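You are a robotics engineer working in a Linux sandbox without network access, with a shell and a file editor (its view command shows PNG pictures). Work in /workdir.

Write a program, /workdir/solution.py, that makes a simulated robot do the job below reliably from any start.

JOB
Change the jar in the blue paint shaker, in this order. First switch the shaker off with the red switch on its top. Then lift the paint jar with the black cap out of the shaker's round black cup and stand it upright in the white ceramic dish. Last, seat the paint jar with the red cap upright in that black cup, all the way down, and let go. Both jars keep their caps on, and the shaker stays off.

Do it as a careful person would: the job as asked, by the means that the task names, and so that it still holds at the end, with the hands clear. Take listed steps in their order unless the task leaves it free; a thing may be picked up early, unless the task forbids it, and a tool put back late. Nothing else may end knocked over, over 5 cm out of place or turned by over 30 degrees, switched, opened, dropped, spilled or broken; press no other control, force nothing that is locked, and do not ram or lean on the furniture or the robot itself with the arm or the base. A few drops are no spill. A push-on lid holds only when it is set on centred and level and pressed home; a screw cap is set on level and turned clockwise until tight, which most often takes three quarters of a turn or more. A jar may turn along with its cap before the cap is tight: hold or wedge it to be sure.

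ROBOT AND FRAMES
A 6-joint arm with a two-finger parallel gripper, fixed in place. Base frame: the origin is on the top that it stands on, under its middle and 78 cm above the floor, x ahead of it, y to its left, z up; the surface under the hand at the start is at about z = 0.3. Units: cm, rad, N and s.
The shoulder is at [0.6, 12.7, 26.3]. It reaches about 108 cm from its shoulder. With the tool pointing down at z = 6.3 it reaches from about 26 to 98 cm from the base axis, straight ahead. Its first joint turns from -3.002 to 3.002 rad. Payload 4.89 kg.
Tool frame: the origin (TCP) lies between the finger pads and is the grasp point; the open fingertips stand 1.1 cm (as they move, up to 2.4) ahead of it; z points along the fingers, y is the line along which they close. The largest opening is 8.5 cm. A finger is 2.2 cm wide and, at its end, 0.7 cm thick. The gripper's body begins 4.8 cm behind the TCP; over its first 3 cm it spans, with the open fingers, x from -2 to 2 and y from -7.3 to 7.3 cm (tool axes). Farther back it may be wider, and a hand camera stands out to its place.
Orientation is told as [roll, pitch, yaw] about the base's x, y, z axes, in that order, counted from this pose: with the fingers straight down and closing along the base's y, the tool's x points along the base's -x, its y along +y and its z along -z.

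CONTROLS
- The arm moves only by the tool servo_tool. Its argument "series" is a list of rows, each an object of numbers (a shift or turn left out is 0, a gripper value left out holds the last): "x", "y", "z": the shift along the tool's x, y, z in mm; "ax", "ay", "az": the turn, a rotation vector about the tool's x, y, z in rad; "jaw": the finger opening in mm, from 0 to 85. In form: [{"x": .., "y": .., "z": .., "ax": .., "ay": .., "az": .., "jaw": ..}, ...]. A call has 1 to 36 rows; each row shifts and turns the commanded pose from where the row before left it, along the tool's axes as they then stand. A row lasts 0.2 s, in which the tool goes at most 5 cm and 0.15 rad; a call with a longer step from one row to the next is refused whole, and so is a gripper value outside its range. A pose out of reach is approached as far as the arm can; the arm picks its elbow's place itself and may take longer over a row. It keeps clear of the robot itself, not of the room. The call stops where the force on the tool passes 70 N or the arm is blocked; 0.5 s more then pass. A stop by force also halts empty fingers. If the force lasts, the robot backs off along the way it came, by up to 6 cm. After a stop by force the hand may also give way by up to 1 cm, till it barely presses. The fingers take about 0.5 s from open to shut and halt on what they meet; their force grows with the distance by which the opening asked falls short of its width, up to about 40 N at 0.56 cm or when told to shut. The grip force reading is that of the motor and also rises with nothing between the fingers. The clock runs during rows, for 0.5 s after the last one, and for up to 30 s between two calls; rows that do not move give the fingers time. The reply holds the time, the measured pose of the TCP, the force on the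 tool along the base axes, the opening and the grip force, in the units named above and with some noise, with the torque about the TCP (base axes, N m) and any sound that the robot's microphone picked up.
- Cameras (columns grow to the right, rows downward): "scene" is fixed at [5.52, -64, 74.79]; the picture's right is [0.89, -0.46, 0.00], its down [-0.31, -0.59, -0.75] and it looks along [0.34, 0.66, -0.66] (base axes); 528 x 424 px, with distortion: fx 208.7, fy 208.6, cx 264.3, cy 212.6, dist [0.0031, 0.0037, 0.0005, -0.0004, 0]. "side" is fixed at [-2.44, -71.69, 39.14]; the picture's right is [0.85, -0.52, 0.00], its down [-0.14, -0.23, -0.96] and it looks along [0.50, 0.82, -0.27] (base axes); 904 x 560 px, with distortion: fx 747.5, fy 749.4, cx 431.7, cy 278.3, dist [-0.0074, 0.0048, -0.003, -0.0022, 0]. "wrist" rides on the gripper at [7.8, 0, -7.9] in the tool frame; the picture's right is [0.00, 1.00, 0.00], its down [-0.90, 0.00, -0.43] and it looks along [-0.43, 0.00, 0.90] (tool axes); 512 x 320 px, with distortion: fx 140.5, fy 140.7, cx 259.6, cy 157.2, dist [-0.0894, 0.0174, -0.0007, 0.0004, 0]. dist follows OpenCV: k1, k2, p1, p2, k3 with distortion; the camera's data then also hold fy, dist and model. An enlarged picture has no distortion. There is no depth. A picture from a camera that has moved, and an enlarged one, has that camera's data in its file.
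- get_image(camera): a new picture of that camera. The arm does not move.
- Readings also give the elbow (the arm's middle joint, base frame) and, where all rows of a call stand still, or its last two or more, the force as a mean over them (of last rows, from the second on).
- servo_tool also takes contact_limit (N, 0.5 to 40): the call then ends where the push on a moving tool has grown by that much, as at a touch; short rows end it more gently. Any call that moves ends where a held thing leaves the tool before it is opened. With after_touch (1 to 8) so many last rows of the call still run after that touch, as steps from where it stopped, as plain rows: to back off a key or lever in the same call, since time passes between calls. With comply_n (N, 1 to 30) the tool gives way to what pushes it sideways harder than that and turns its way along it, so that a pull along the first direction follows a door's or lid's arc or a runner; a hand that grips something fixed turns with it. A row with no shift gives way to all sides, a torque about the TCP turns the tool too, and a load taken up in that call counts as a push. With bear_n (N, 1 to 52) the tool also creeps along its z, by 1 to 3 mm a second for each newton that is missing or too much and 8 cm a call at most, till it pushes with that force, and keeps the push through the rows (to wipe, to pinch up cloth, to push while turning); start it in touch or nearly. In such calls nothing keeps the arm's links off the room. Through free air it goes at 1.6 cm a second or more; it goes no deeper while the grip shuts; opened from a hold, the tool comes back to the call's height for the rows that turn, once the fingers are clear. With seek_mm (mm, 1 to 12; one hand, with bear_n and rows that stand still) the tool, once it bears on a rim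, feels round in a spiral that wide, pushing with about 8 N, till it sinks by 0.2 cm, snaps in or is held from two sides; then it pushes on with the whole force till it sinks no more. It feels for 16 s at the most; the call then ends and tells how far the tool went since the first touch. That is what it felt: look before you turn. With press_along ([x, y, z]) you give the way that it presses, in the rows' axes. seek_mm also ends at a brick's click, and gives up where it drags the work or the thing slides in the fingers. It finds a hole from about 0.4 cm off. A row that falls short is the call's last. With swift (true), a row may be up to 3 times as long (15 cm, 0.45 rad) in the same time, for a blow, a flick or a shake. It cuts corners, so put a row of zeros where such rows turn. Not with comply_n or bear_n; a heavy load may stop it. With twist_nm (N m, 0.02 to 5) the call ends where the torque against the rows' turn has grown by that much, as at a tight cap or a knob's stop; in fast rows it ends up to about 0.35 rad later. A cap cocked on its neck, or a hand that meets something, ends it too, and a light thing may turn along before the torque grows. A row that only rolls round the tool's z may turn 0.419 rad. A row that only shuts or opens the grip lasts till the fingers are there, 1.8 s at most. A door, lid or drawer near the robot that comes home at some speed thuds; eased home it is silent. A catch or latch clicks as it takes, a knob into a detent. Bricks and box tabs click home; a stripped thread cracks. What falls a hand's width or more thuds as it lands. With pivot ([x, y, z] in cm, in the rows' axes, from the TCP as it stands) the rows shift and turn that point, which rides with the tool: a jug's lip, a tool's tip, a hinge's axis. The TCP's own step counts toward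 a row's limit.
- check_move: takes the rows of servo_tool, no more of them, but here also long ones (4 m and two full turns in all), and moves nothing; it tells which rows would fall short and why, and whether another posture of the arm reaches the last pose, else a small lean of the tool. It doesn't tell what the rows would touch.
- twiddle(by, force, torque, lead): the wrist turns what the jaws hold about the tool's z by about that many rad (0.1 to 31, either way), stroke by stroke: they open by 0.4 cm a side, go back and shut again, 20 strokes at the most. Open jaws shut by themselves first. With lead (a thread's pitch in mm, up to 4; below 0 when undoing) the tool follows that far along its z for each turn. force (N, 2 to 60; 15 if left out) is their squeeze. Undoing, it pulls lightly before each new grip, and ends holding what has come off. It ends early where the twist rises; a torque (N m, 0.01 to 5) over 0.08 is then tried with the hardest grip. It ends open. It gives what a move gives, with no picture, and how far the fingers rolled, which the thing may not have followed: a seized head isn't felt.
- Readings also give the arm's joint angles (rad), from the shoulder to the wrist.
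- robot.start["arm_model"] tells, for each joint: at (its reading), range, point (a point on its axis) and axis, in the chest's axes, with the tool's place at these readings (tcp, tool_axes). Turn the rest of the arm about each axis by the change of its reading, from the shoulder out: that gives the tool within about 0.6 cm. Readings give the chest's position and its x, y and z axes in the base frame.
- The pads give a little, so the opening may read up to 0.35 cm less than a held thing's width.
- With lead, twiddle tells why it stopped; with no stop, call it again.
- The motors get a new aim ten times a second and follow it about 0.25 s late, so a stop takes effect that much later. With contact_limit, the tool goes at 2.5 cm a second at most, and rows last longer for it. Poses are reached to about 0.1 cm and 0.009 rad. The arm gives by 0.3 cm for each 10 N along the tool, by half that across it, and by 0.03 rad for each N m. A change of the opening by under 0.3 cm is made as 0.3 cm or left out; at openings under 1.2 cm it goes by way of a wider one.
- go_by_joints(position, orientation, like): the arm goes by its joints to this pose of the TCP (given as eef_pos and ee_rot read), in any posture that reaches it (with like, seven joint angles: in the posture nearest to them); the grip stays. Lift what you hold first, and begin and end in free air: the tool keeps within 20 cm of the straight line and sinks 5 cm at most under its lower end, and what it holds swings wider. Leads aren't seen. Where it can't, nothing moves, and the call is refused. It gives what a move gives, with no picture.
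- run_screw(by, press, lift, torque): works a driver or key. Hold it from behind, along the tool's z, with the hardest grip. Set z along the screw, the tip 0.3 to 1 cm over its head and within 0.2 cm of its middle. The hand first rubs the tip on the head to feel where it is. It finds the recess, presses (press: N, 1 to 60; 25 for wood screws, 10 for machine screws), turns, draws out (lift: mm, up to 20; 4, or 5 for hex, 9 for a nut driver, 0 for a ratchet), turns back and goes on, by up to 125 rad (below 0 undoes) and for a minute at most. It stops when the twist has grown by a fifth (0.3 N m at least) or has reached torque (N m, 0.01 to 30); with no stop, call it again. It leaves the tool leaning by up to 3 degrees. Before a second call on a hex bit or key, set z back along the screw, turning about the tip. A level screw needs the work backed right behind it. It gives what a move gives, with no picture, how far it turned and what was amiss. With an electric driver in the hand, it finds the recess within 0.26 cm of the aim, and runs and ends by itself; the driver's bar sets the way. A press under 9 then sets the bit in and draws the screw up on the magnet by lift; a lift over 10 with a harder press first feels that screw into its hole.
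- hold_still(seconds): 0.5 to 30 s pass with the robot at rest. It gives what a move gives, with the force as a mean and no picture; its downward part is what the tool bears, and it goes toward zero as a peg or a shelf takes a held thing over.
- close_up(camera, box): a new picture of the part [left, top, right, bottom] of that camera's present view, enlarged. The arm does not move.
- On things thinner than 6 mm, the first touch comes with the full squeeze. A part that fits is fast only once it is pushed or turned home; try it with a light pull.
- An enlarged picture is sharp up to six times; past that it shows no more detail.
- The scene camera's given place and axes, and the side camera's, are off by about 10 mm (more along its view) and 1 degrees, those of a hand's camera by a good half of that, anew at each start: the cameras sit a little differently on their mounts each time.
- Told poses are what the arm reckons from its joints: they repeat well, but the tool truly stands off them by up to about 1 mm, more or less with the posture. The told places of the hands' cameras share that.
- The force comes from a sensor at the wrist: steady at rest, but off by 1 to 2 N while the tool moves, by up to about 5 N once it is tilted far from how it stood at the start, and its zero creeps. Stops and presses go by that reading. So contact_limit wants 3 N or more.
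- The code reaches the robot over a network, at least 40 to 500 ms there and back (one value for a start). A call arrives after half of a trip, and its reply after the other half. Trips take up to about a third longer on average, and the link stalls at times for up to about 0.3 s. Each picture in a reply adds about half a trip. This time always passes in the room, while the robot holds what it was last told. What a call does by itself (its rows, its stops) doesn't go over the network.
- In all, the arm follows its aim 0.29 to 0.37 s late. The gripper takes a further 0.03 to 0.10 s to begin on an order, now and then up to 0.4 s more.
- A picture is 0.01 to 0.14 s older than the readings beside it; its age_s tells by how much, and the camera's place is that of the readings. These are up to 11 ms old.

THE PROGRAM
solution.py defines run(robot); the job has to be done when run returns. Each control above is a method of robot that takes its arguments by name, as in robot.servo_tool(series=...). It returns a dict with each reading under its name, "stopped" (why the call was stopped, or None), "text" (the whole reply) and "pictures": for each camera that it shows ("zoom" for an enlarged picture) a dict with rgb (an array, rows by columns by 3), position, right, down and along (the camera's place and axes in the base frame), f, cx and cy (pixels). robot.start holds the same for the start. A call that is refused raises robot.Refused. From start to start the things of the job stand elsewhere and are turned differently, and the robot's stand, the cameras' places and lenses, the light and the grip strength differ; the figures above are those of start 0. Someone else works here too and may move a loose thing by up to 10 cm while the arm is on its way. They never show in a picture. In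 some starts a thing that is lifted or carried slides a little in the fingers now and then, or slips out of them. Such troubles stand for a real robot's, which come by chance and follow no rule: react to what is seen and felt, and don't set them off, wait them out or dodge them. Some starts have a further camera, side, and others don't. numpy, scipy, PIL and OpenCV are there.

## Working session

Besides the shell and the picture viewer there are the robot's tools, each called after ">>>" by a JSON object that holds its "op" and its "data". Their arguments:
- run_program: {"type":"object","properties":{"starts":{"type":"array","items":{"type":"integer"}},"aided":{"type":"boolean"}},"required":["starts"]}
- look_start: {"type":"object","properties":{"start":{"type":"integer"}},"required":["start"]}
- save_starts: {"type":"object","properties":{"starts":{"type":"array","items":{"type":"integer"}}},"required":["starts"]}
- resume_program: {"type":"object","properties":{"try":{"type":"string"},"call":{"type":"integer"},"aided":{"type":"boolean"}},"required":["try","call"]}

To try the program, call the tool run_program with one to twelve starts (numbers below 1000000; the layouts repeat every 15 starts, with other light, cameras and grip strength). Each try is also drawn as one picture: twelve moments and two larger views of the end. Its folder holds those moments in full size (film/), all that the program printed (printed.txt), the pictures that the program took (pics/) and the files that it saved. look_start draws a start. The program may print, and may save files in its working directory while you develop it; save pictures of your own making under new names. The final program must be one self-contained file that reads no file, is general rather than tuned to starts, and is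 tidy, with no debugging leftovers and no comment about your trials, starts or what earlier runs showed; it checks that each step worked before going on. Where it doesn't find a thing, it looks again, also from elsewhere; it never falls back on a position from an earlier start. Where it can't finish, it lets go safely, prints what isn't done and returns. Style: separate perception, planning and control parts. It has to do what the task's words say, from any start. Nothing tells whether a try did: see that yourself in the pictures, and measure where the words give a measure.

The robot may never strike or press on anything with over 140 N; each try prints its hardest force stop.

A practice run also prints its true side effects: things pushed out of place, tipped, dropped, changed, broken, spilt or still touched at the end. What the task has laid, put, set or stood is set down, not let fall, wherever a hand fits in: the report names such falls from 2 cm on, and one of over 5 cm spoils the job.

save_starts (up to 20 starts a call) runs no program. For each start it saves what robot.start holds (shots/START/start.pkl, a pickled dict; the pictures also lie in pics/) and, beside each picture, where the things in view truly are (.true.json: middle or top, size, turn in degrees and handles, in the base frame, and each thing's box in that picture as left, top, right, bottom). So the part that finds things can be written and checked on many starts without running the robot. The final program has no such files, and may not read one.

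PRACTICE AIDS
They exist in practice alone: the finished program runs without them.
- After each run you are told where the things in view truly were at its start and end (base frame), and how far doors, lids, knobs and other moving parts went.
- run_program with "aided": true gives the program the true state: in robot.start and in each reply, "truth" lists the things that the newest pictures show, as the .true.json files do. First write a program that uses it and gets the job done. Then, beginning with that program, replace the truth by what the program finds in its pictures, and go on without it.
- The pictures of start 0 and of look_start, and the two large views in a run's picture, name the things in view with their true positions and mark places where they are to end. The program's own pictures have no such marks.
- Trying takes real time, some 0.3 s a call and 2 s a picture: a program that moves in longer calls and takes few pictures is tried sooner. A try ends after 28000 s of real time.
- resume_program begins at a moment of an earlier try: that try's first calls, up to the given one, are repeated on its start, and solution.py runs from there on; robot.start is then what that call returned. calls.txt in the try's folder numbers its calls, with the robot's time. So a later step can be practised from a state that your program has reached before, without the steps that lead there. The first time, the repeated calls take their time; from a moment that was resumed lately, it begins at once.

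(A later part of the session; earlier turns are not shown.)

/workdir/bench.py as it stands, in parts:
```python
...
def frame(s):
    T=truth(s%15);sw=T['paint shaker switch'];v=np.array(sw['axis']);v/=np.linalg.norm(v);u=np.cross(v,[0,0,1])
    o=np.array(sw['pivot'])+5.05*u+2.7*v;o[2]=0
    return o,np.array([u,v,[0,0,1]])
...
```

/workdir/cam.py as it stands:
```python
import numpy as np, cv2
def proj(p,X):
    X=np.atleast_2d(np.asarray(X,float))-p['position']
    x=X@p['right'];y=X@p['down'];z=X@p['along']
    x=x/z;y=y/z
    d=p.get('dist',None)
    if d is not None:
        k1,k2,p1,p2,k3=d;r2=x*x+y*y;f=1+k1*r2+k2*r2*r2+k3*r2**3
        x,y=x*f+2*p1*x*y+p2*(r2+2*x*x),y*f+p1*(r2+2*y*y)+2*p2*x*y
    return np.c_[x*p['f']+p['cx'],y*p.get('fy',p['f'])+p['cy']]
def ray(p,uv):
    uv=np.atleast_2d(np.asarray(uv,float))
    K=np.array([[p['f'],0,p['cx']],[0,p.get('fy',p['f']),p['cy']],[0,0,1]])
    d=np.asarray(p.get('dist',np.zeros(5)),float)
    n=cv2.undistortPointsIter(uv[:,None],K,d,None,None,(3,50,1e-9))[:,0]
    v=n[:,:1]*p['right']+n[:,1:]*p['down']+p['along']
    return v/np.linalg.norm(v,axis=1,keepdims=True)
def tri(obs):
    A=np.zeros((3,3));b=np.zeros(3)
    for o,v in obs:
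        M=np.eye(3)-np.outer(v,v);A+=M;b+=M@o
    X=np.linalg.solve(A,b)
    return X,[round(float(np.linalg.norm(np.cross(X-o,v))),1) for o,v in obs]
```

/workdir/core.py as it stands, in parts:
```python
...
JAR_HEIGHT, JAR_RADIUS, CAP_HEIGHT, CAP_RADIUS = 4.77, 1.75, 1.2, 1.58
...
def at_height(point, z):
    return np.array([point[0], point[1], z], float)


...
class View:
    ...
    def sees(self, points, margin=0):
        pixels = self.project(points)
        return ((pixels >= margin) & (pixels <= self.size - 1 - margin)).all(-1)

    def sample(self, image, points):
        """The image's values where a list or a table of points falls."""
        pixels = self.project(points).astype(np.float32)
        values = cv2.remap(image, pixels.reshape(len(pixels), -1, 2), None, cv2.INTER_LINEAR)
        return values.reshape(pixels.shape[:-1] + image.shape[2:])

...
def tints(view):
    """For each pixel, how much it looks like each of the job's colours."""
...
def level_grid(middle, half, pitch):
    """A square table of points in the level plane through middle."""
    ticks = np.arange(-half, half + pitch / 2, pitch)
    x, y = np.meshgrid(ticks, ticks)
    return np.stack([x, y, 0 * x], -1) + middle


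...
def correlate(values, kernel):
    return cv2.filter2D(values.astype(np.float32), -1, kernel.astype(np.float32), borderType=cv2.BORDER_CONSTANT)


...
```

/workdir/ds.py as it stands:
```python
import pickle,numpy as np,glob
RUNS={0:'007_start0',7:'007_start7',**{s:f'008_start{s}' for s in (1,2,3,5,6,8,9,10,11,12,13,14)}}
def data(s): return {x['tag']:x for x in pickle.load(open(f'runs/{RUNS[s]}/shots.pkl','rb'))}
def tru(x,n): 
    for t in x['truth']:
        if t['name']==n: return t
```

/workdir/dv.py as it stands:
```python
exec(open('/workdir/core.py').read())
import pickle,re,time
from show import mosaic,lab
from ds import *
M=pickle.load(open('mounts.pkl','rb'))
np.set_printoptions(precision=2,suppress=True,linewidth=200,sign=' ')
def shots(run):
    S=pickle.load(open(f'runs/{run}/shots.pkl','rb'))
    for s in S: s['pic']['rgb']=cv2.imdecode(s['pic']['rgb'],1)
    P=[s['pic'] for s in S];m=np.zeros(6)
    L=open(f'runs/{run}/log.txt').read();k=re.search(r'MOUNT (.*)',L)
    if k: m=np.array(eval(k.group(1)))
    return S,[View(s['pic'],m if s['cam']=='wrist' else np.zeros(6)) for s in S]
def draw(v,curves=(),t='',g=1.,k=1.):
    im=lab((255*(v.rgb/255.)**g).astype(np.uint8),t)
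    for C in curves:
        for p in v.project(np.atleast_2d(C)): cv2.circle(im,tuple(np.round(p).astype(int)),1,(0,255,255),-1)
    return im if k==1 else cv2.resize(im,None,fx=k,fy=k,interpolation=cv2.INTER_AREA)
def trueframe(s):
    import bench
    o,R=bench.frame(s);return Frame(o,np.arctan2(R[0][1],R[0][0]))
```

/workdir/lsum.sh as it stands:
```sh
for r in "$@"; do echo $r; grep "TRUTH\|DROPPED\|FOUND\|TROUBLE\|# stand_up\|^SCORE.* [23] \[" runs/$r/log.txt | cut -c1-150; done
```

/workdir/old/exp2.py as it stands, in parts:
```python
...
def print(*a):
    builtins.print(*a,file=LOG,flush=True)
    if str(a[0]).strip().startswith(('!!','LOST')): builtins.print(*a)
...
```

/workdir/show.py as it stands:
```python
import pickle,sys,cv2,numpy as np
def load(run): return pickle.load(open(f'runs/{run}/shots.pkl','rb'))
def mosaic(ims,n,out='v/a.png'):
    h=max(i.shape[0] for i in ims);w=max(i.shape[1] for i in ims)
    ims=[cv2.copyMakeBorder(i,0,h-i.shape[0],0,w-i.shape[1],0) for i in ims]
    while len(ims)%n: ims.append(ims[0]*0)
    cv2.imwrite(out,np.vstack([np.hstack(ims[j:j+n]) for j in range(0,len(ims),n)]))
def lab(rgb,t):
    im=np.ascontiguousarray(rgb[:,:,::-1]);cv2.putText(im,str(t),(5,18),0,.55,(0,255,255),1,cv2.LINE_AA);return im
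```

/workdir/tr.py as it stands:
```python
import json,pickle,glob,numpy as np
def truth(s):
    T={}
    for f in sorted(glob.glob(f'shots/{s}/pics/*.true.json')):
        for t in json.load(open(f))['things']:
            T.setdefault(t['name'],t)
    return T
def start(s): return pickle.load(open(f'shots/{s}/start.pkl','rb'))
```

```bash
cd /workdir && sh lsum.sh 016_start45 016_start46 016_start47 016_start48
```

```text
016_start45
DROPPED black lean -0.19192590968232676 [-44.7 -14.1  15.1]
!! TROUBLE the jar slipped out of the fingers
SCORE 0.679 3 [26, 27, 28] black [57.37, -17.32, 2.27] [0.5, 0.86, -0.1] [56.96, -17.34, 2.76] 2.4 2.4
FOUND black [ 57.37 -17.32   2.27] tilt 85 yaw 60
TRUTH black [57.3, -17.3, 2.1] tilt 90 yaw 60 local [-41.9 -15.7   2.1]
# stand_up black F(56.48 -18.86 60.0°)
!! TROUBLE the hand met something
!! TROUBLE the black jar is not where it was seen
SCORE 0.696 3 [122, 123, 124] black [75.49, 22.66, 7.82] [-0.27, -0.86, 0.43] [72.92, 20.44, 9.1] 2.4 2.4
FOUND black [75.49 22.66  7.82] tilt 115 yaw -107
# stand_up black F(75.97 24.20 -107.3°)
!! TROUBLE the fingers did not close on the jar
!! TROUBLE the black jar is not where it was seen
SCORE 0.280 3 [216, 217, 218] black [76.16, 2.06, 8.12] [-0.6, 0.53, 0.6] [74.36, 4.69, 7.52] 2.4 2.4
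FOUND black [90.35 15.99  4.91] tilt 21 yaw 90
# stand_up black F(90.35 15.34 90.0°)
!! TROUBLE the hand met something
!! TROUBLE the arm did not get to its aim
016_start46
DROPPED black lean 0.07364002315149265 [-2.1 -6.9 15.3]
!! TROUBLE the jar slipped out of the fingers
SCORE 0.789 3 [25, 26, 27] black [81.48, 14.93, 1.82] [-0.83, 0.55, 0.05] [81.21, 15.08, 1.98] 2.4 2.4
FOUND black [81.48 14.93  1.82] tilt 93 yaw 146
TRUTH black [81.2, 14.9, 1.8] tilt 90 yaw 147 local [-2.4 -9.9  1.8]
# stand_up black F(82.96 13.94 146.2°)
SCORE 0.859 3 [33, 34, 35] black [30.09, -26.94, 2.76] [-0.0, 0.01, -1.0] [29.47, -26.7, 1.68] 2.4 2.4
FOUND black [ 30.09 -26.94   2.76] tilt 0 yaw 90
TRUTH black [30.0, -27.0, 2.6] tilt 0 yaw 0 local [-68.2  -2.8   2.6]
DROPPED red lean 0.5388814961653188 [ -7.7 -12.2  15.4]
!! TROUBLE the jar slipped out of the fingers
SCORE 0.789 3 [53, 54, 55] red [77.76, 13.38, 2.54] [-0.05, 0.0, 1.0] [77.8, 13.76, 2.42] 2.4 2.4
FOUND red [77.76 13.38  2.54] tilt 177 yaw 180
TRUTH red [77.8, 13.3, 2.5] tilt 180 yaw 0 local [-6.  -8.6  2.5]
# stand_up red F(77.76 13.38 180.0°)
SCORE 0.794 3 [59, 60, 61] red [54.89, -16.77, 2.2] [0.87, -0.5, -0.0] [54.85, -16.68, 1.37] 2.4 2.4
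FOUND red [ 54.89 -16.77   2.2 ] tilt 90 yaw -30
TRUTH red [55.0, -16.9, 2.1] tilt 90 yaw -28 local [-43.5 -13.5   2.1]
# stand_up red F(53.34 -15.88 -29.7°)
SCORE 0.826 3 [65, 66, 67] red [54.35, -16.25, 2.72] [0.04, -0.0, -1.0] [53.86, -15.87, 2.58] 2.4 2.4
FOUND red [ 54.35 -16.25   2.72] tilt 2 yaw -1
TRUTH red [54.2, -16.3, 2.5] tilt 0 yaw 0 local [-43.6 -12.5   2.5]
016_start47
DROPPED black lean -0.0019199165534903861 [-27.9   4.2  15.4]
!! TROUBLE the jar slipped out of the fingers
SCORE 0.663 3 [44, 45, 46] black [38.15, -51.94, 2.05] [0.82, -0.58, -0.0] [37.64, -50.78, 2.5] 2.4 2.4
FOUND black [ 38.15 -51.94   2.05] tilt 90 yaw -35
TRUTH black [38.3, -51.9, 2.1] tilt 90 yaw -35 local [-18.4  -4.7   2.1]
# stand_up black F(36.70 -50.90 -35.4°)
!! TROUBLE the hand met something
!! TROUBLE the black cap is not under the hand
SCORE 0.468 3 [192, 193, 194] black [50.98, -54.08, 0.78] [0.0, 0.31, 0.95] [50.55, -53.68, 1.6] 2.4 2.4
FOUND black [ 18.85 -70.68   6.51] tilt 54 yaw 2
# stand_up black F(17.41 -70.72 1.7°)
!! TROUBLE the arm was stopped on its way
!! TROUBLE the arm was stopped on its way
!! TROUBLE the arm did not get to its aim
!! TROUBLE the fingers did not close on the jar
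016_start48
DROPPED black lean -0.27939255299551474 [-0.3 -1.9 15.4]
!! TROUBLE the jar slipped out of the fingers
SCORE 0.238 3 [29, 30, 31] black [46.97, 14.81, -0.31] [-0.67, 0.64, 0.36] [49.57, 16.76, 1.71] 2.4 2.4
SCORE 0.491 3 [43, 44, 45] black [58.67, 17.9, 0.38] [-0.1, -0.38, 0.92] [58.88, 14.9, 2.4] 2.4 2.4
SCORE 0.446 3 [60, 61, 62] black [58.45, 18.27, 1.41] [0.05, -0.15, 0.99] [59.79, 17.67, 2.01] 2.4 2.4
SCORE 0.350 3 [68, 69, 70] black [82.51, 1.19, 1.26] [0.11, 0.89, -0.45] [81.38, 3.89, 2.28] 2.4 2.4
SCORE 0.322 3 [96, 97, 98] black [80.11, 15.41, 8.5] [0.08, -0.88, 0.47] [82.87, 12.95, 7.86] 2.4 2.4
!! TROUBLE the arm was stopped on its way
TRUTH black [75.4, 24.1, 8.9] tilt 55 yaw -52 local [0.2 0.7 8.9]
!! TROUBLE the black jar is not to be seen
SCORE 0.415 3 [251, 252, 253] black [58.81, 18.07, -0.27] [-0.28, -0.16, 0.95] [58.66, 17.18, 1.75] 2.4 2.4
!! TROUBLE the arm did not get to its aim
!! TROUBLE the black jar is not to be seen
SCORE 0.368 3 [438, 439, 440] black [58.91, 17.47, 1.52] [0.2, -0.12, 0.97] [60.02, 18.54, 2.46] 2.4 2.4
FOUND black [73.36 26.57 10.53] tilt 117 yaw 129
TRUTH black [75.4, 24.1, 8.9] tilt 55 yaw -52 local [0.2 0.7 8.9]
# stand_up black F(74.35 25.32 128.6°)
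!! TROUBLE there is nothing under the jar
!! TROUBLE the black cap is not between the fingers
```

View /workdir/runs/016_start45/film.png

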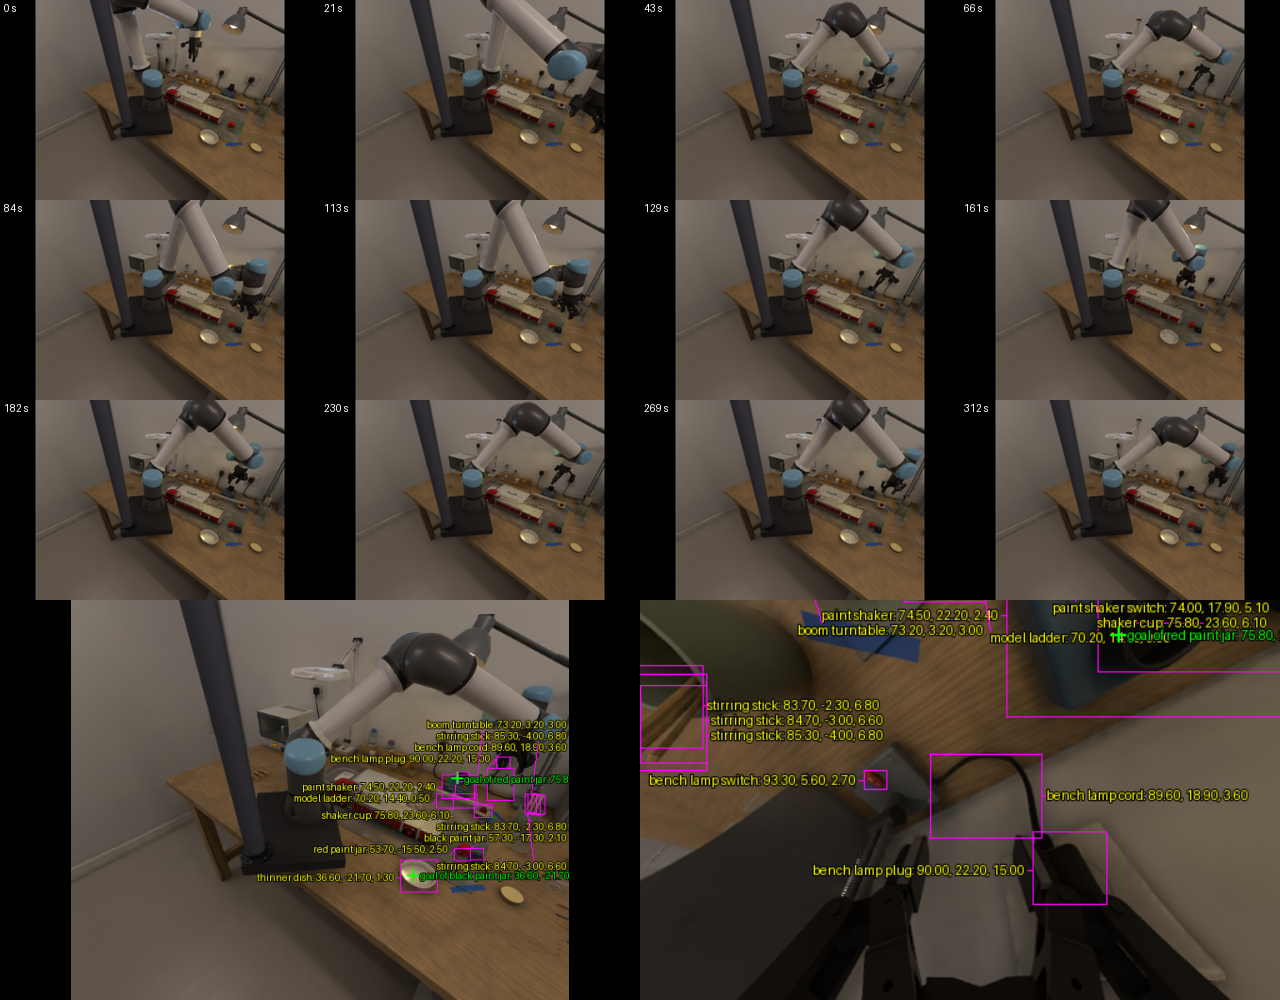

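```bash
cd /workdir && cat > t50.py <<'EOF'
from dv import *
ims=[]
for run,ns in (('016_start45',[26,27,28,122,123,124]),('016_start47',[44,45,46]),('016_start48',[438,439,440])):
    S,V=shots(run)
    for n in ns: ims.append(draw(V[n],t=f'{run[-2:]}:{n}',g=0.7,k=0.75))
S,V=shots('016_start48')
for l in open('runs/016_start48/log.txt'):
    if l.startswith('SCORE') and ' black [7' in l and float(l.split()[1])>0.5: print(l[:140].strip())
for n in (19,20,21): ims.append(draw(V[n],t=f'48:{n}',g=0.7,k=0.75))
mosaic(ims,3)
EOF
python t50.py; grep -n "DROPPED" -A32 runs/016_start48/log.txt | cut -c1-210
```

```text
SCORE 0.602 1 [26] black [75.2, 8.91, 7.45] [-0.12, -0.17, -0.98] [74.34, 9.32, 5.5] 1.8 3.6
SCORE 0.675 1 [65] black [79.04, 36.36, 1.34] [-0.54, 0.82, -0.18] [74.34, 33.38, 5.5] 1.8 3.6
SCORE 0.608 1 [66] black [78.41, 29.17, 2.65] [0.42, 0.1, -0.9] [71.28, 28.13, 5.5] 1.8 3.6
SCORE 0.689 1 [100] black [75.59, 35.15, 2.2] [0.88, 0.21, 0.42] [75.66, 31.63, 5.5] 1.8 3.6
SCORE 0.542 1 [254] black [73.89, -28.15, 9.44] [0.07, -0.17, 0.98] [84.62, -46.19, 5.5] 1.8 3.6
SCORE 0.516 1 [259] black [79.4, 1.19, 7.26] [0.86, 0.37, 0.36] [86.81, -4.19, 5.5] 1.8 3.6
SCORE 0.665 1 [442] black [75.58, 29.96, 8.43] [-0.5, 0.58, 0.64] [75.78, 33.72, 5.5] 1.8 3.6
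SCORE 0.687 1 [443] black [73.36, 26.57, 10.53] [-0.56, 0.7, 0.45] [75.58, 29.96, 8.43] 2.4 2.4
79:DROPPED black lean -0.27939255299551474 [-0.3 -1.9 15.4]
80-  [51] servo 3  t 68.1 [76.86, 21.94, 15.45] F [-0.3, 0.1, 0.7] op 0.0 22.9   
81-!! TROUBLE the jar slipped out of the fingers
82-# back_off
83-  [52] hold_ 0  t 70.7 [76.86, 21.95, 15.45] F [-0.5, -0.1, 0.5] op 0.0 23.0   
84-  [53] servo 3  t 72.4 [76.78, 21.94, 15.43] F [-0.2, -0.3, 0.4] op 5.43 0.1   
85-# move_black_jar
86-# pick_up black
87-# set_right black
88-# find_loose black
89-# sightings black jar . (P(77.31 21.49 14.86 y2.39 l0.25), P(76.96 21.43 14.86 y1.09 l0.25), P(76.80 21.64 14.86 y0.19 l0.25))
90-    blobs V25 arr 1.75 [77.09 21.7   5.5 ] 22 -> arr
91-SCORE 0.602 1 [26] black [75.2, 8.91, 7.45] [-0.12, -0.17, -0.98] [74.34, 9.32, 5.5] 1.8 3.6
92-    fit_loose_jar (V26) black [74.34  9.32  5.5 ] 1.8 3.6 -> None
93-SCORE 0.533 1 [27] black [83.37, -0.77, 2.95] [0.44, 0.5, 0.75] [83.09, 2.76, 5.5] 1.8 3.6
94-    fit_loose_jar (V27) black [83.09  2.76  5.5 ] 1.8 3.6 -> None
95-SCORE 0.755 1 [28] black [49.57, 16.76, 1.71] [0.37, 0.0, 0.93] [55.97, 17.2, 5.5] 1.8 3.6
96-    fit_loose_jar (V28) black [55.97 17.2   5.5 ] 1.8 3.6 -> F(49.57 16.76 0.0°)
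97-# pose_over black jar F(49.57 16.76 0.0°)
98-# travel P(49.53 16.47 14.86 y1.41 l0.25)
99-  [58] servo 36 10 t 83.7 [81.23, 8.3, 15.35] F [0.4, 0.2, 0.3] op 5.49 0.1   
100-  [59] servo 36 10 t 91.6 [65.16, 3.9, 15.34] F [0.5, 0.0, 0.3] op 5.49 0.0   
101-  [60] servo 36 10 t 99.5 [51.5, 12.96, 15.43] F [0.7, 0.0, 0.3] op 5.49 0.0   
102-  [61] servo 8 10 t 101.9 [49.56, 16.37, 14.86] F [0.4, -0.2, 0.0] op 5.49 0.1   
103-# travel P(49.84 16.64 14.86 y2.71 l0.25)
104-  [63] servo 13  t 105.3 [49.83, 16.62, 14.9] F [0.8, 0.2, -0.1] op 5.49 0.0   
105-# travel P(49.28 16.73 14.86 y0.11 l0.25)
106-  [65] servo 24  t 111.0 [49.31, 16.73, 14.85] F [-0.6, -0.1, 0.4] op 5.49 0.0   
107-SCORE 0.238 3 [29, 30, 31] black [46.97, 14.81, -0.31] [-0.67, 0.64, 0.36] [49.57, 16.76, 1.71] 2.4 2.4
108-    fit_loose_jar (V29, V30, V31) black [49.57 16.76  1.71] 2.4 2.4 -> None
109-SCORE 0.263 1 [32] black [50.8, 8.33, 8.16] [-0.53, -0.85, -0.0] [55.09, 4.51, 5.5] 1.8 3.6
110-    fit_loose_jar (V32) black [55.09  4.51  5.5 ] 1.8 3.6 -> None
111-SCORE 0.126 1 [33] black [57.68, -1.11, 4.41] [-0.44, 0.43, -0.79] [57.28, 1.45, 5.5] 1.8 3.6
```

View /workdir/v/a.png

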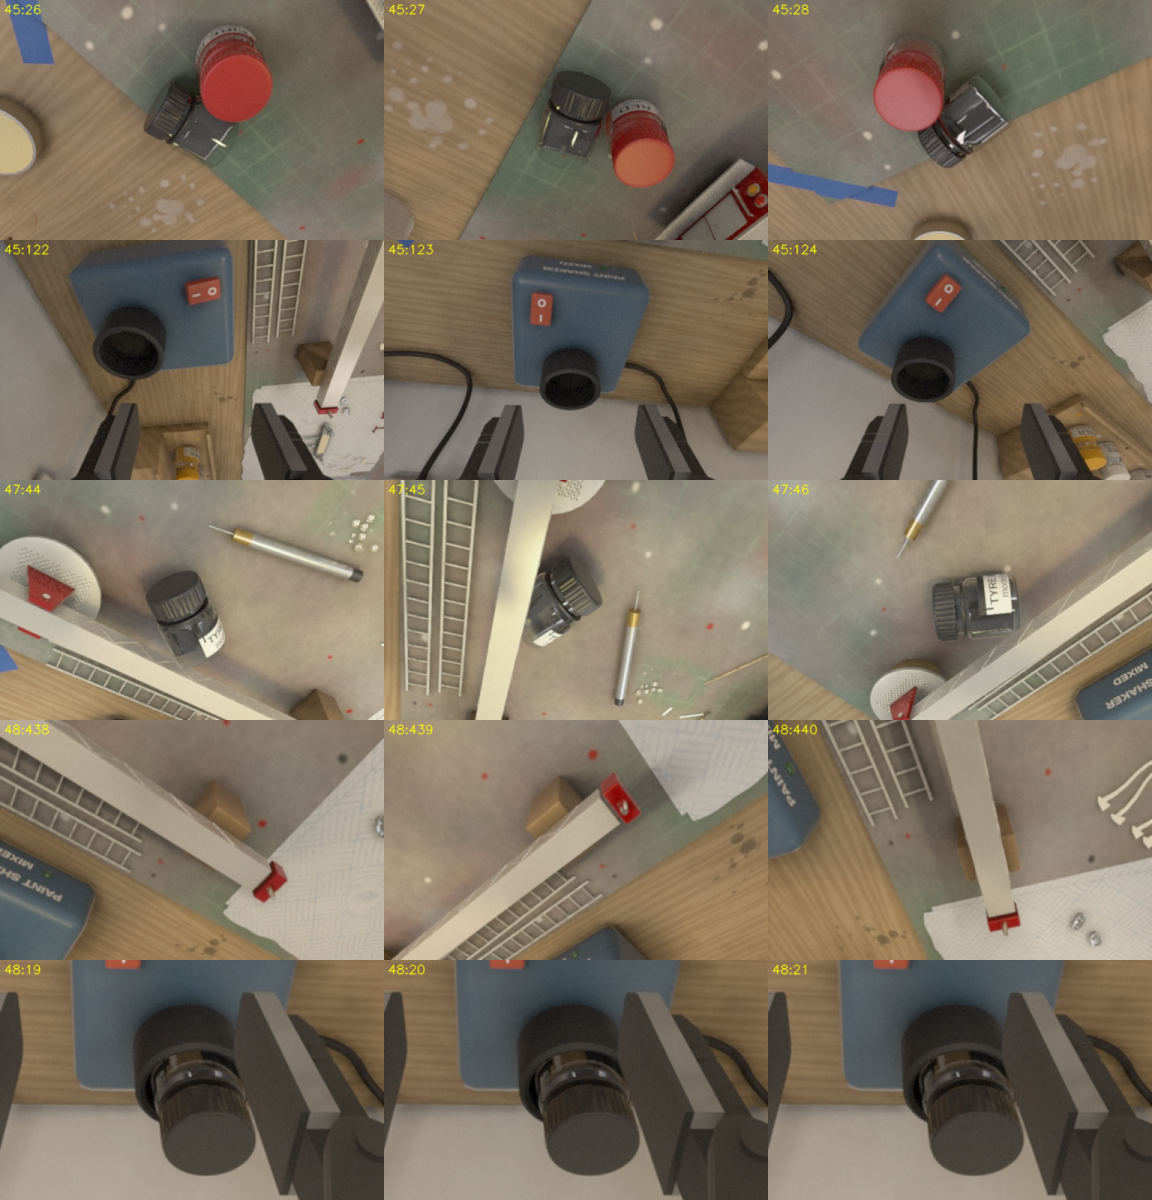

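```bash
cd /workdir && cat > t51.py <<'EOF'
from dv import *
ims=[]
S,V=shots('016_start48')
J=np.array([75.4,24.1,8.9])
for n,(s,v) in enumerate(zip(S,V)):
    if n>=25 and s['cam']=='wrist' and v.sees(J,20) and norm(v.place-J)<26: 
        print(n,v.focal[0].round(),v.place.round(1),end=' | ')
        if len(ims)<12 and (v.focal[0]>200 or len(ims)<4): ims.append(draw(v,[J],t=f'{n}',g=0.7,k=0.75))
mosaic(ims,3)
EOF
python t51.py; grep -n "UTH\|size" runs/016_start48/log.txt | head -3; cat bench.py | head -40
```

```text
25 140.0 [ 80.5  18.7  24.2] | 58 140.0 [ 83.9  15.8  19.9] | 91 140.0 [ 73.3  13.4  19.8] | 96 343.0 [ 80.2   4.3  19.9] | 100 493.0 [ 73.8  13.3  19.9] | 101 140.0 [ 72.5  20.7  20. ] | 102 140.0 [ 72.5  20.7  20. ] | 105 451.0 [ 72.5  20.7  20. ] | 409 397.0 [ 73.3  10.7  19.8] | 410 140.0 [ 73.3  10.7  19.8] | 413 755.0 [ 73.3  10.7  19.8] | 436 140.0 [ 73.3  10.7  19.8] | 443 332.0 [ 78.1  21.2  19.9] | 444 140.0 [ 78.1  21.2  19.9] | 447 414.0 [ 82.5  21.1  20. ] | 448 413.0 [ 82.8  21.1  19.2] | 449 332.0 [ 82.9  21.1  15.8] | 269:TRUTH black [75.4, 24.1, 8.9] tilt 55 yaw -52 local [0.2 0.7 8.9]
771:TRUTH black [75.4, 24.1, 8.9] tilt 55 yaw -52 local [0.2 0.7 8.9]
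from tr import *
from cam import *
def frame(s):
    T=truth(s%15);sw=T['paint shaker switch'];v=np.array(sw['axis']);v/=np.linalg.norm(v);u=np.cross(v,[0,0,1])
    o=np.array(sw['pivot'])+5.05*u+2.7*v;o[2]=0
    return o,np.array([u,v,[0,0,1]])
def tb(obs,cam='scene'):
    L=[]
    for s,uv in obs.items():
        o,R=frame(s);p=start(s)['pictures'][cam]
        L.append((R@(p['position']-o),R@ray(p,uv)[0]))
    X,r=tri(L);return X.round(1),r
if __name__=='__main__':
    print('shade',tb({0:(285,104),2:(260,70),3:(320,46),4:(167,96),6:(245,65),10:(310,152),12:(158,71),13:(342,86)}))
    print('top',tb({0:(293,74),2:(266,42),4:(100,43),6:(252,28),10:(350,103),12:(157,23),13:(356,52)}))
    print('elbow',tb({0:(362,109),3:(458,71),4:(44,87),10:(427,380),12:(263,76),13:(444,99)}))
    for s in range(15):
        o,R=frame(s);T=truth(s)
        print(s,'base',(R@(np.array([6,0,0])-o)).round(1),'tcp',(R@(start(s)['eef_pos']-o)).round(1),'dish',(R@(T['thinner dish']['centre']-o)).round(1),'red',(R@(T['red paint jar']['centre']-o)).round(1),'well',(R@(T['shaker well']['top']-o)).round(2))
    seen={}
    for s in range(15):
        o,R=frame(s)
        for n,t in truth(s).items():
            if n not in seen and 'centre' in t: seen[n]=1;print(n,(R@(t['centre']-o)).round(1),t.get('size'),t.get('foot_top_z'))
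```

View /workdir/v/a.png

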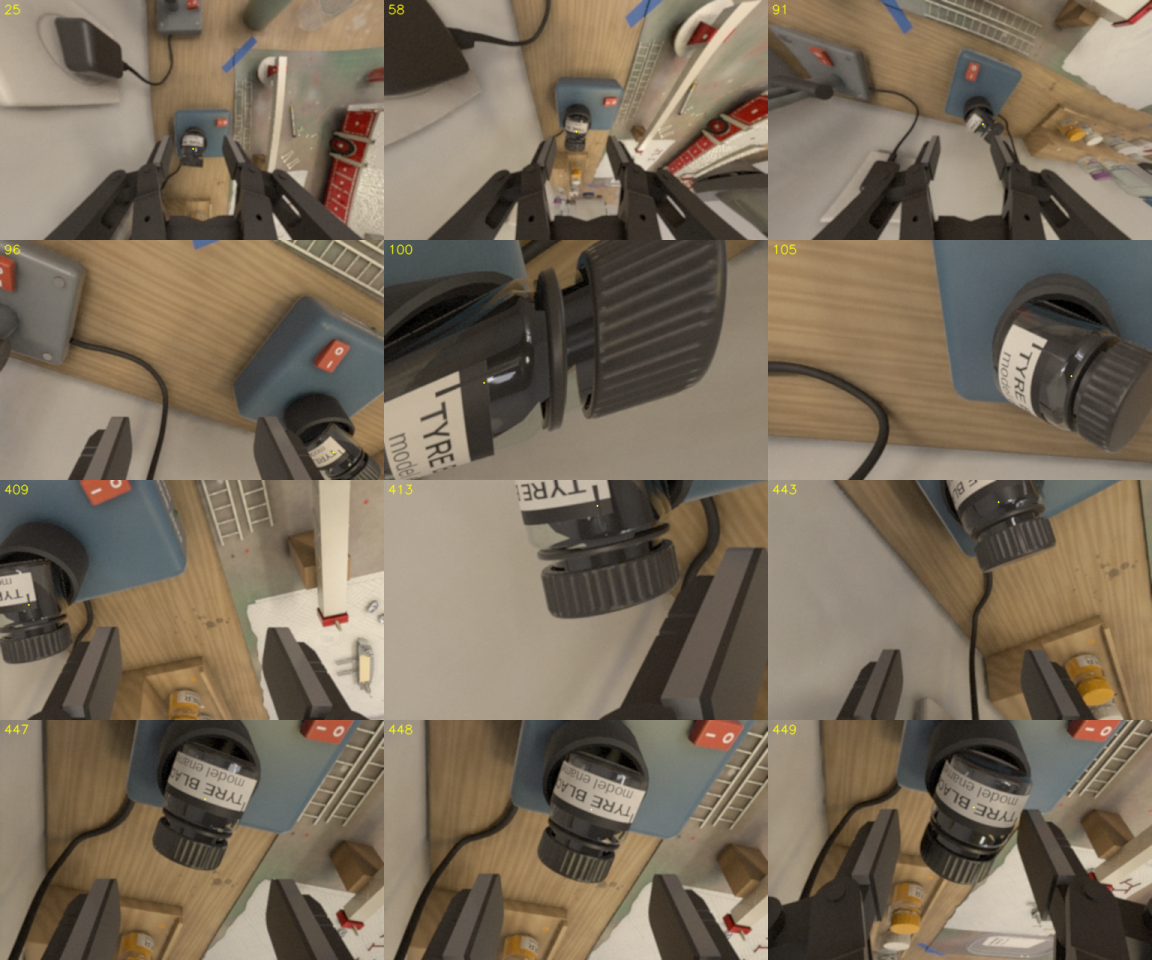

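```bash
cd /workdir && cat proto2.py | head -30; python - <<'EOF'
from bench import *
seen={}
for s in range(15):
    o,R=frame(s)
    for n,t in truth(s).items():
        if n not in seen and 'centre' in t:
            c=R@(t['centre']-o)
            if -80<c[0]<15 and -35<c[1]<30: seen[n]=1;print(n,c.round(1),t.get('size'),t.get('foot_top_z'))
EOF
```

```text
from proto import lyingcases,along_ray,capcases,kind
from dv import *
class Grain:
    """Tells how well edges in a view run along an outline."""
    def __init__(self, view, blur):
        image = view.log_colour(blur)
        slope = 2.4 * blur * (np.gradient(image, axis=1) + 1j * np.gradient(image, axis=0))
        size = norm(slope, axis=-1)
        field = (slope ** 2).sum(-1) / (size * (size + 0.2) + 1e-9)
        self.view, self.field = view, np.dstack([field.real, field.imag]).astype(np.float32)
    def score(self, points, ways):
        across = -(ways @ [1, 1j]) ** 2
        return (self.view.sample(self.field, points) * np.c_[across.real, across.imag]).sum(-1).mean(-1)
BODY=[(1.72,2.1),(1.72,4.35),(1.45,1.6),(1.45,4.55)]
def jar_outline(view, middle, axis, pitch):
    across = unit(np.cross(axis, view.place - middle) + 1e-6)
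    axes = np.array([np.cross(across, axis), across, axis])
    def tube(*bands): return middle + np.vstack([ring(r, count=36) + (s - 2.2) * UP for r, s in bands]) @ axes
    parts = [tube((1.6,0),(1.6,1.2)), tube(*BODY)]
    near, far = [view.silhouette(part, int(n / pitch)) for part, n in zip(parts, (11, 13))][::1 if axis @ (view.place - middle) < 0 else -1]
    cover = view.project(near).astype(np.float32)
    shows = np.r_[np.ones(len(near), bool), [cv2.pointPolygonTest(cover, tuple(p), False) < 0 for p in view.project(far)]]
    ways = np.vstack([unit(np.roll(p, -1, 0) - np.roll(p, 1, 0)) for p in map(view.project, (near, far))])
    skin = middle + np.vstack([ring(1.5, -1, 1, 4) + (s - 2.2) * UP for s in (.3, .9)]) @ axes
    return np.vstack([near, far])[shows], ways[shows], skin
def spread(n):
    z=np.linspace(-1,1,2*n+1)[1::2];t=2.399963*np.arange(n);return np.c_[np.sqrt(1-z*z)*np.cos(t),np.sqrt(1-z*z)*np.sin(t),z]
def fit_jar(views, colour, guess, aside, rise):
    scales = [v.focal[0] / norm(v.place - guess) for v in views]
    coarse, fine = ([Grain(v, max(1., b * s)) for v, s in zip(views, scales)] for b in (0.16, 0.06))
paint shaker switch [-5.  -2.7  5.1] None None
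black paint jar [-0.3  0.2  7.8] [3.5, 3.5, 4.4] [5.6, 10.0]
thinner dish [-59.5  -4.3   1.3] [10.0, 9.8, 2.5] [0.0, 2.5]
red paint jar [-43.1 -12.    2.5] [3.5, 3.5, 4.4] [0.3, 4.7]
yellow paint jar cap [-0.2 25.   5.6] [3.3, 3.3, 1.2] [5.0, 6.2]
paint shaker plug [ 9.3 12.9 15. ] [3.6, 4.0, 4.3] [13.0, 17.0]
chrome bumper [-19.9  26.6   1.7] [3.7, 9.6, 2.5] [0.4, 2.9]
yellow paint jar [-0.2 25.   3.6] [3.5, 3.5, 4.4] [1.4, 5.8]
paper towel [-19.8  27.6   0.4] None None
boom extension [-16.    2.5   5. ] None None
boom [-16.   -1.9   4.9] None None
pin drill [-24.4  -1.9   0.7] [9.2, 2.7, 0.7] [0.3, 1.0]
putty stick [-32.4   3.5   0.5] [3.4, 1.0, 0.3] [0.3, 0.6]
cocktail stick [-32.9  -3.3   0.4] [5.0, 4.2, 0.2] [0.3, 0.5]
red paint jar cap [-43.  -12.    4.5] [3.3, 3.3, 1.2] [3.9, 5.1]
rear left wheel [-44.2   4.5   2.5] None None
model fire axe [-24.4   7.7   0.4] [2.3, 3.2, 0.2] [0.3, 0.5]
wooden block [-16.    8.    2.3] [2.2, 3.0, 4.0] [0.3, 4.3]
rinsing jar [-26.  -25.    4.3] [6.4, 6.4, 8.6] [0.0, 8.6]
stirring stick [-12.5 -23.8   6.8] [0.6, 0.2, 13.5] [0.8, 12.7]
boom turntable [-16.  -12.5   3. ] [5.8, 5.8, 5.0] [0.5, 5.5]
brush pot [-14.  -25.    4.3] [6.6, 6.6, 8.5] [0.0, 8.5]
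wooden stand [-16.  -12.5   1.4] [4.0, 4.0, 2.2] [0.3, 2.5]
boom rest [-41.2  27.4   7.5] [0.3, 4.2, 2.7] [6.1, 8.8]
model fire truck [-41.   17.    4.4] [45.2, 10.1, 6.6] [1.1, 7.7]
headlight bezel [-22.4  19.2   0.6] [1.5, 0.8, 0.4] [0.4, 0.8]
wax tin [-49.6 -26.    0.8] [5.2, 5.2, 1.5] [0.0, 1.5]
black paint jar cap [-0.2 -0.2  9.8] [3.3, 3.3, 1.2] [9.2, 10.4]
rear right wheel [-37.3   4.7   2.5] None None
ladder bracket [-28.6  18.6   0.5] [0.2, 1.8, 2.7] [0.4, 0.6]
```

```bash
cd /workdir && cat > t52.py <<'EOF'
from dv import *
import glob,ast
def standing_out(view, tint, grid):
    plan, seen = view.sample(tint, grid), view.sees(grid)
    reach = norm(level_grid(0, 7, 1), axis=-1)
    inner, outer = (correlate(plan * seen, mask) / np.maximum(correlate(seen, mask), 0.6 * mask.sum())
                    for mask in (reach <= 3.6, (reach > 5) & (reach <= 7)))
    return inner - outer
def spots(views, colour, middle, count, mode):
    grids = np.array([level_grid(at_height(middle, z), 24, JAR_RADIUS / 4) for z in np.arange(1.8, 11, 1.4)])
    votes = np.array([[standing_out(view, tint, grid) for grid in grids] for view, tint in ((v, tints(v)[colour]) for v in views)])
    if mode==0: votes = votes.mean(0)
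    if mode==1: votes = np.sqrt(np.maximum(votes,0)).mean(0)**2
    if mode==2: votes = votes.min(0)
    if mode==3: votes = np.sort(votes,0)[:2].mean(0)
    found = (votes == maximum_filter(votes, 11)) & (votes > 0.05)
    o=np.argsort(-votes[found])[:count]
    return grids[found][o], votes[found][o]
cases=[]
for run in ('014_start36','014_start40','015_start39','015_start44'):
    S,V=shots(run);G={}
    for l in open(f'runs/{run}/log.txt'):
        m=re.match(r'LYING (\w+) (-?\d+) (\d+) (\[.*?\]) (\[.*\])',l)
        if m and int(m[2])>=0 and S[int(m[2])]['cam']=='wrist': G.setdefault((m[1],m[4]),[]).append(V[int(m[2])])
    cases+=[(run,c,np.array(eval(mid)),vs) for (c,mid),vs in G.items() if len(vs)>=3]
S,V=shots('016_start48'); cases.append(('48','black',np.array([75.4,24.1,8.9]),[V[25],V[58],V[91]]))
cases.append(('48','black',np.array([75.4,24.1,8.9]),[V[101],V[58],V[410]]))
for run,c,mid,vs in cases:
    out=[]
    for mode in range(4):
        P,v=spots(vs[:3],c,mid+[3,-2,0],10,mode);d=norm(P-mid,axis=1);i=np.argmin(d)
        out.append('#%d d%.1f v%.2f (o%.2f)'%(i,d[i],v[i],max(np.delete(v,i),default=0)))
    print(run[-2:],c[:3],mid,' | '.join(out))
EOF
python t52.py
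```

```text
39 bla [ 64.6 -11.4   2.1] #1 d1.9 v0.69 (o0.71) | #1 d1.9 v0.69 (o0.71) | #1 d1.6 v0.66 (o0.66) | #1 d1.8 v0.66 (o0.67)
39 bla [ 63.5 -10.6   2.8] #0 d2.1 v0.82 (o0.66) | #0 d2.1 v0.82 (o0.65) | #0 d2.1 v0.77 (o0.58) | #0 d2.1 v0.80 (o0.59)
39 bla [ 41.9 -15.8   2.1] #0 d1.8 v0.71 (o0.60) | #0 d1.8 v0.71 (o0.59) | #0 d1.8 v0.70 (o0.49) | #0 d1.8 v0.70 (o0.54)
39 bla [ 36.1 -44.2   3.1] #0 d1.3 v0.53 (o0.33) | #0 d1.3 v0.52 (o0.22) | #1 d1.5 v0.33 (o0.42) | #0 d1.3 v0.47 (o0.21)
39 red [ 50.    7.2   2.1] #0 d1.5 v0.93 (o0.54) | #0 d1.5 v0.93 (o0.54) | #0 d1.5 v0.90 (o0.46) | #0 d1.9 v0.91 (o0.51)
39 red [ 38.2 -16.7   2.8] #0 d2.1 v0.84 (o0.72) | #0 d2.1 v0.83 (o0.72) | #0 d2.1 v0.75 (o0.70) | #0 d2.1 v0.80 (o0.71)
39 red [59.9 -9.4  2.1] #0 d1.8 v0.92 (o0.46) | #0 d1.8 v0.91 (o0.30) | #0 d1.8 v0.83 (o0.00) | #0 d1.8 v0.88 (o0.34)
44 bla [ 25.8 -36.4   2. ] #2 d2.8 v0.57 (o0.65) | #2 d2.8 v0.56 (o0.64) | #1 d1.9 v0.52 (o0.63) | #1 d1.9 v0.53 (o0.63)
44 bla [ 32.8 -36.2   2.8] #3 d2.1 v0.52 (o0.57) | #3 d2.1 v0.51 (o0.57) | #1 d2.1 v0.47 (o0.50) | #3 d2.1 v0.49 (o0.55)
44 bla [ 42.1 -18.3   2.1] #0 d2.0 v0.68 (o0.58) | #0 d2.0 v0.68 (o0.58) | #0 d2.3 v0.61 (o0.53) | #0 d2.0 v0.64 (o0.54)
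44 red [ 32.3 -40.9   2.1] #0 d1.8 v0.74 (o0.54) | #0 d1.8 v0.73 (o0.54) | #0 d2.5 v0.58 (o0.45) | #0 d1.5 v0.65 (o0.49)
44 red [ 29.6 -35.    2.1] #0 d1.8 v0.79 (o0.59) | #0 d1.8 v0.79 (o0.58) | #0 d1.8 v0.75 (o0.54) | #0 d1.8 v0.75 (o0.55)
48 bla [ 75.4  24.1   8.9] #1 d1.7 v0.60 (o0.70) | #1 d1.7 v0.60 (o0.69) | #0 d1.7 v0.53 (o0.50) | #1 d1.6 v0.53 (o0.63)
48 bla [ 75.4  24.1   8.9] #0 d1.7 v0.61 (o0.48) | #0 d1.7 v0.61 (o0.44) | #0 d1.8 v0.52 (o0.36) | #0 d1.7 v0.54 (o0.38)
```

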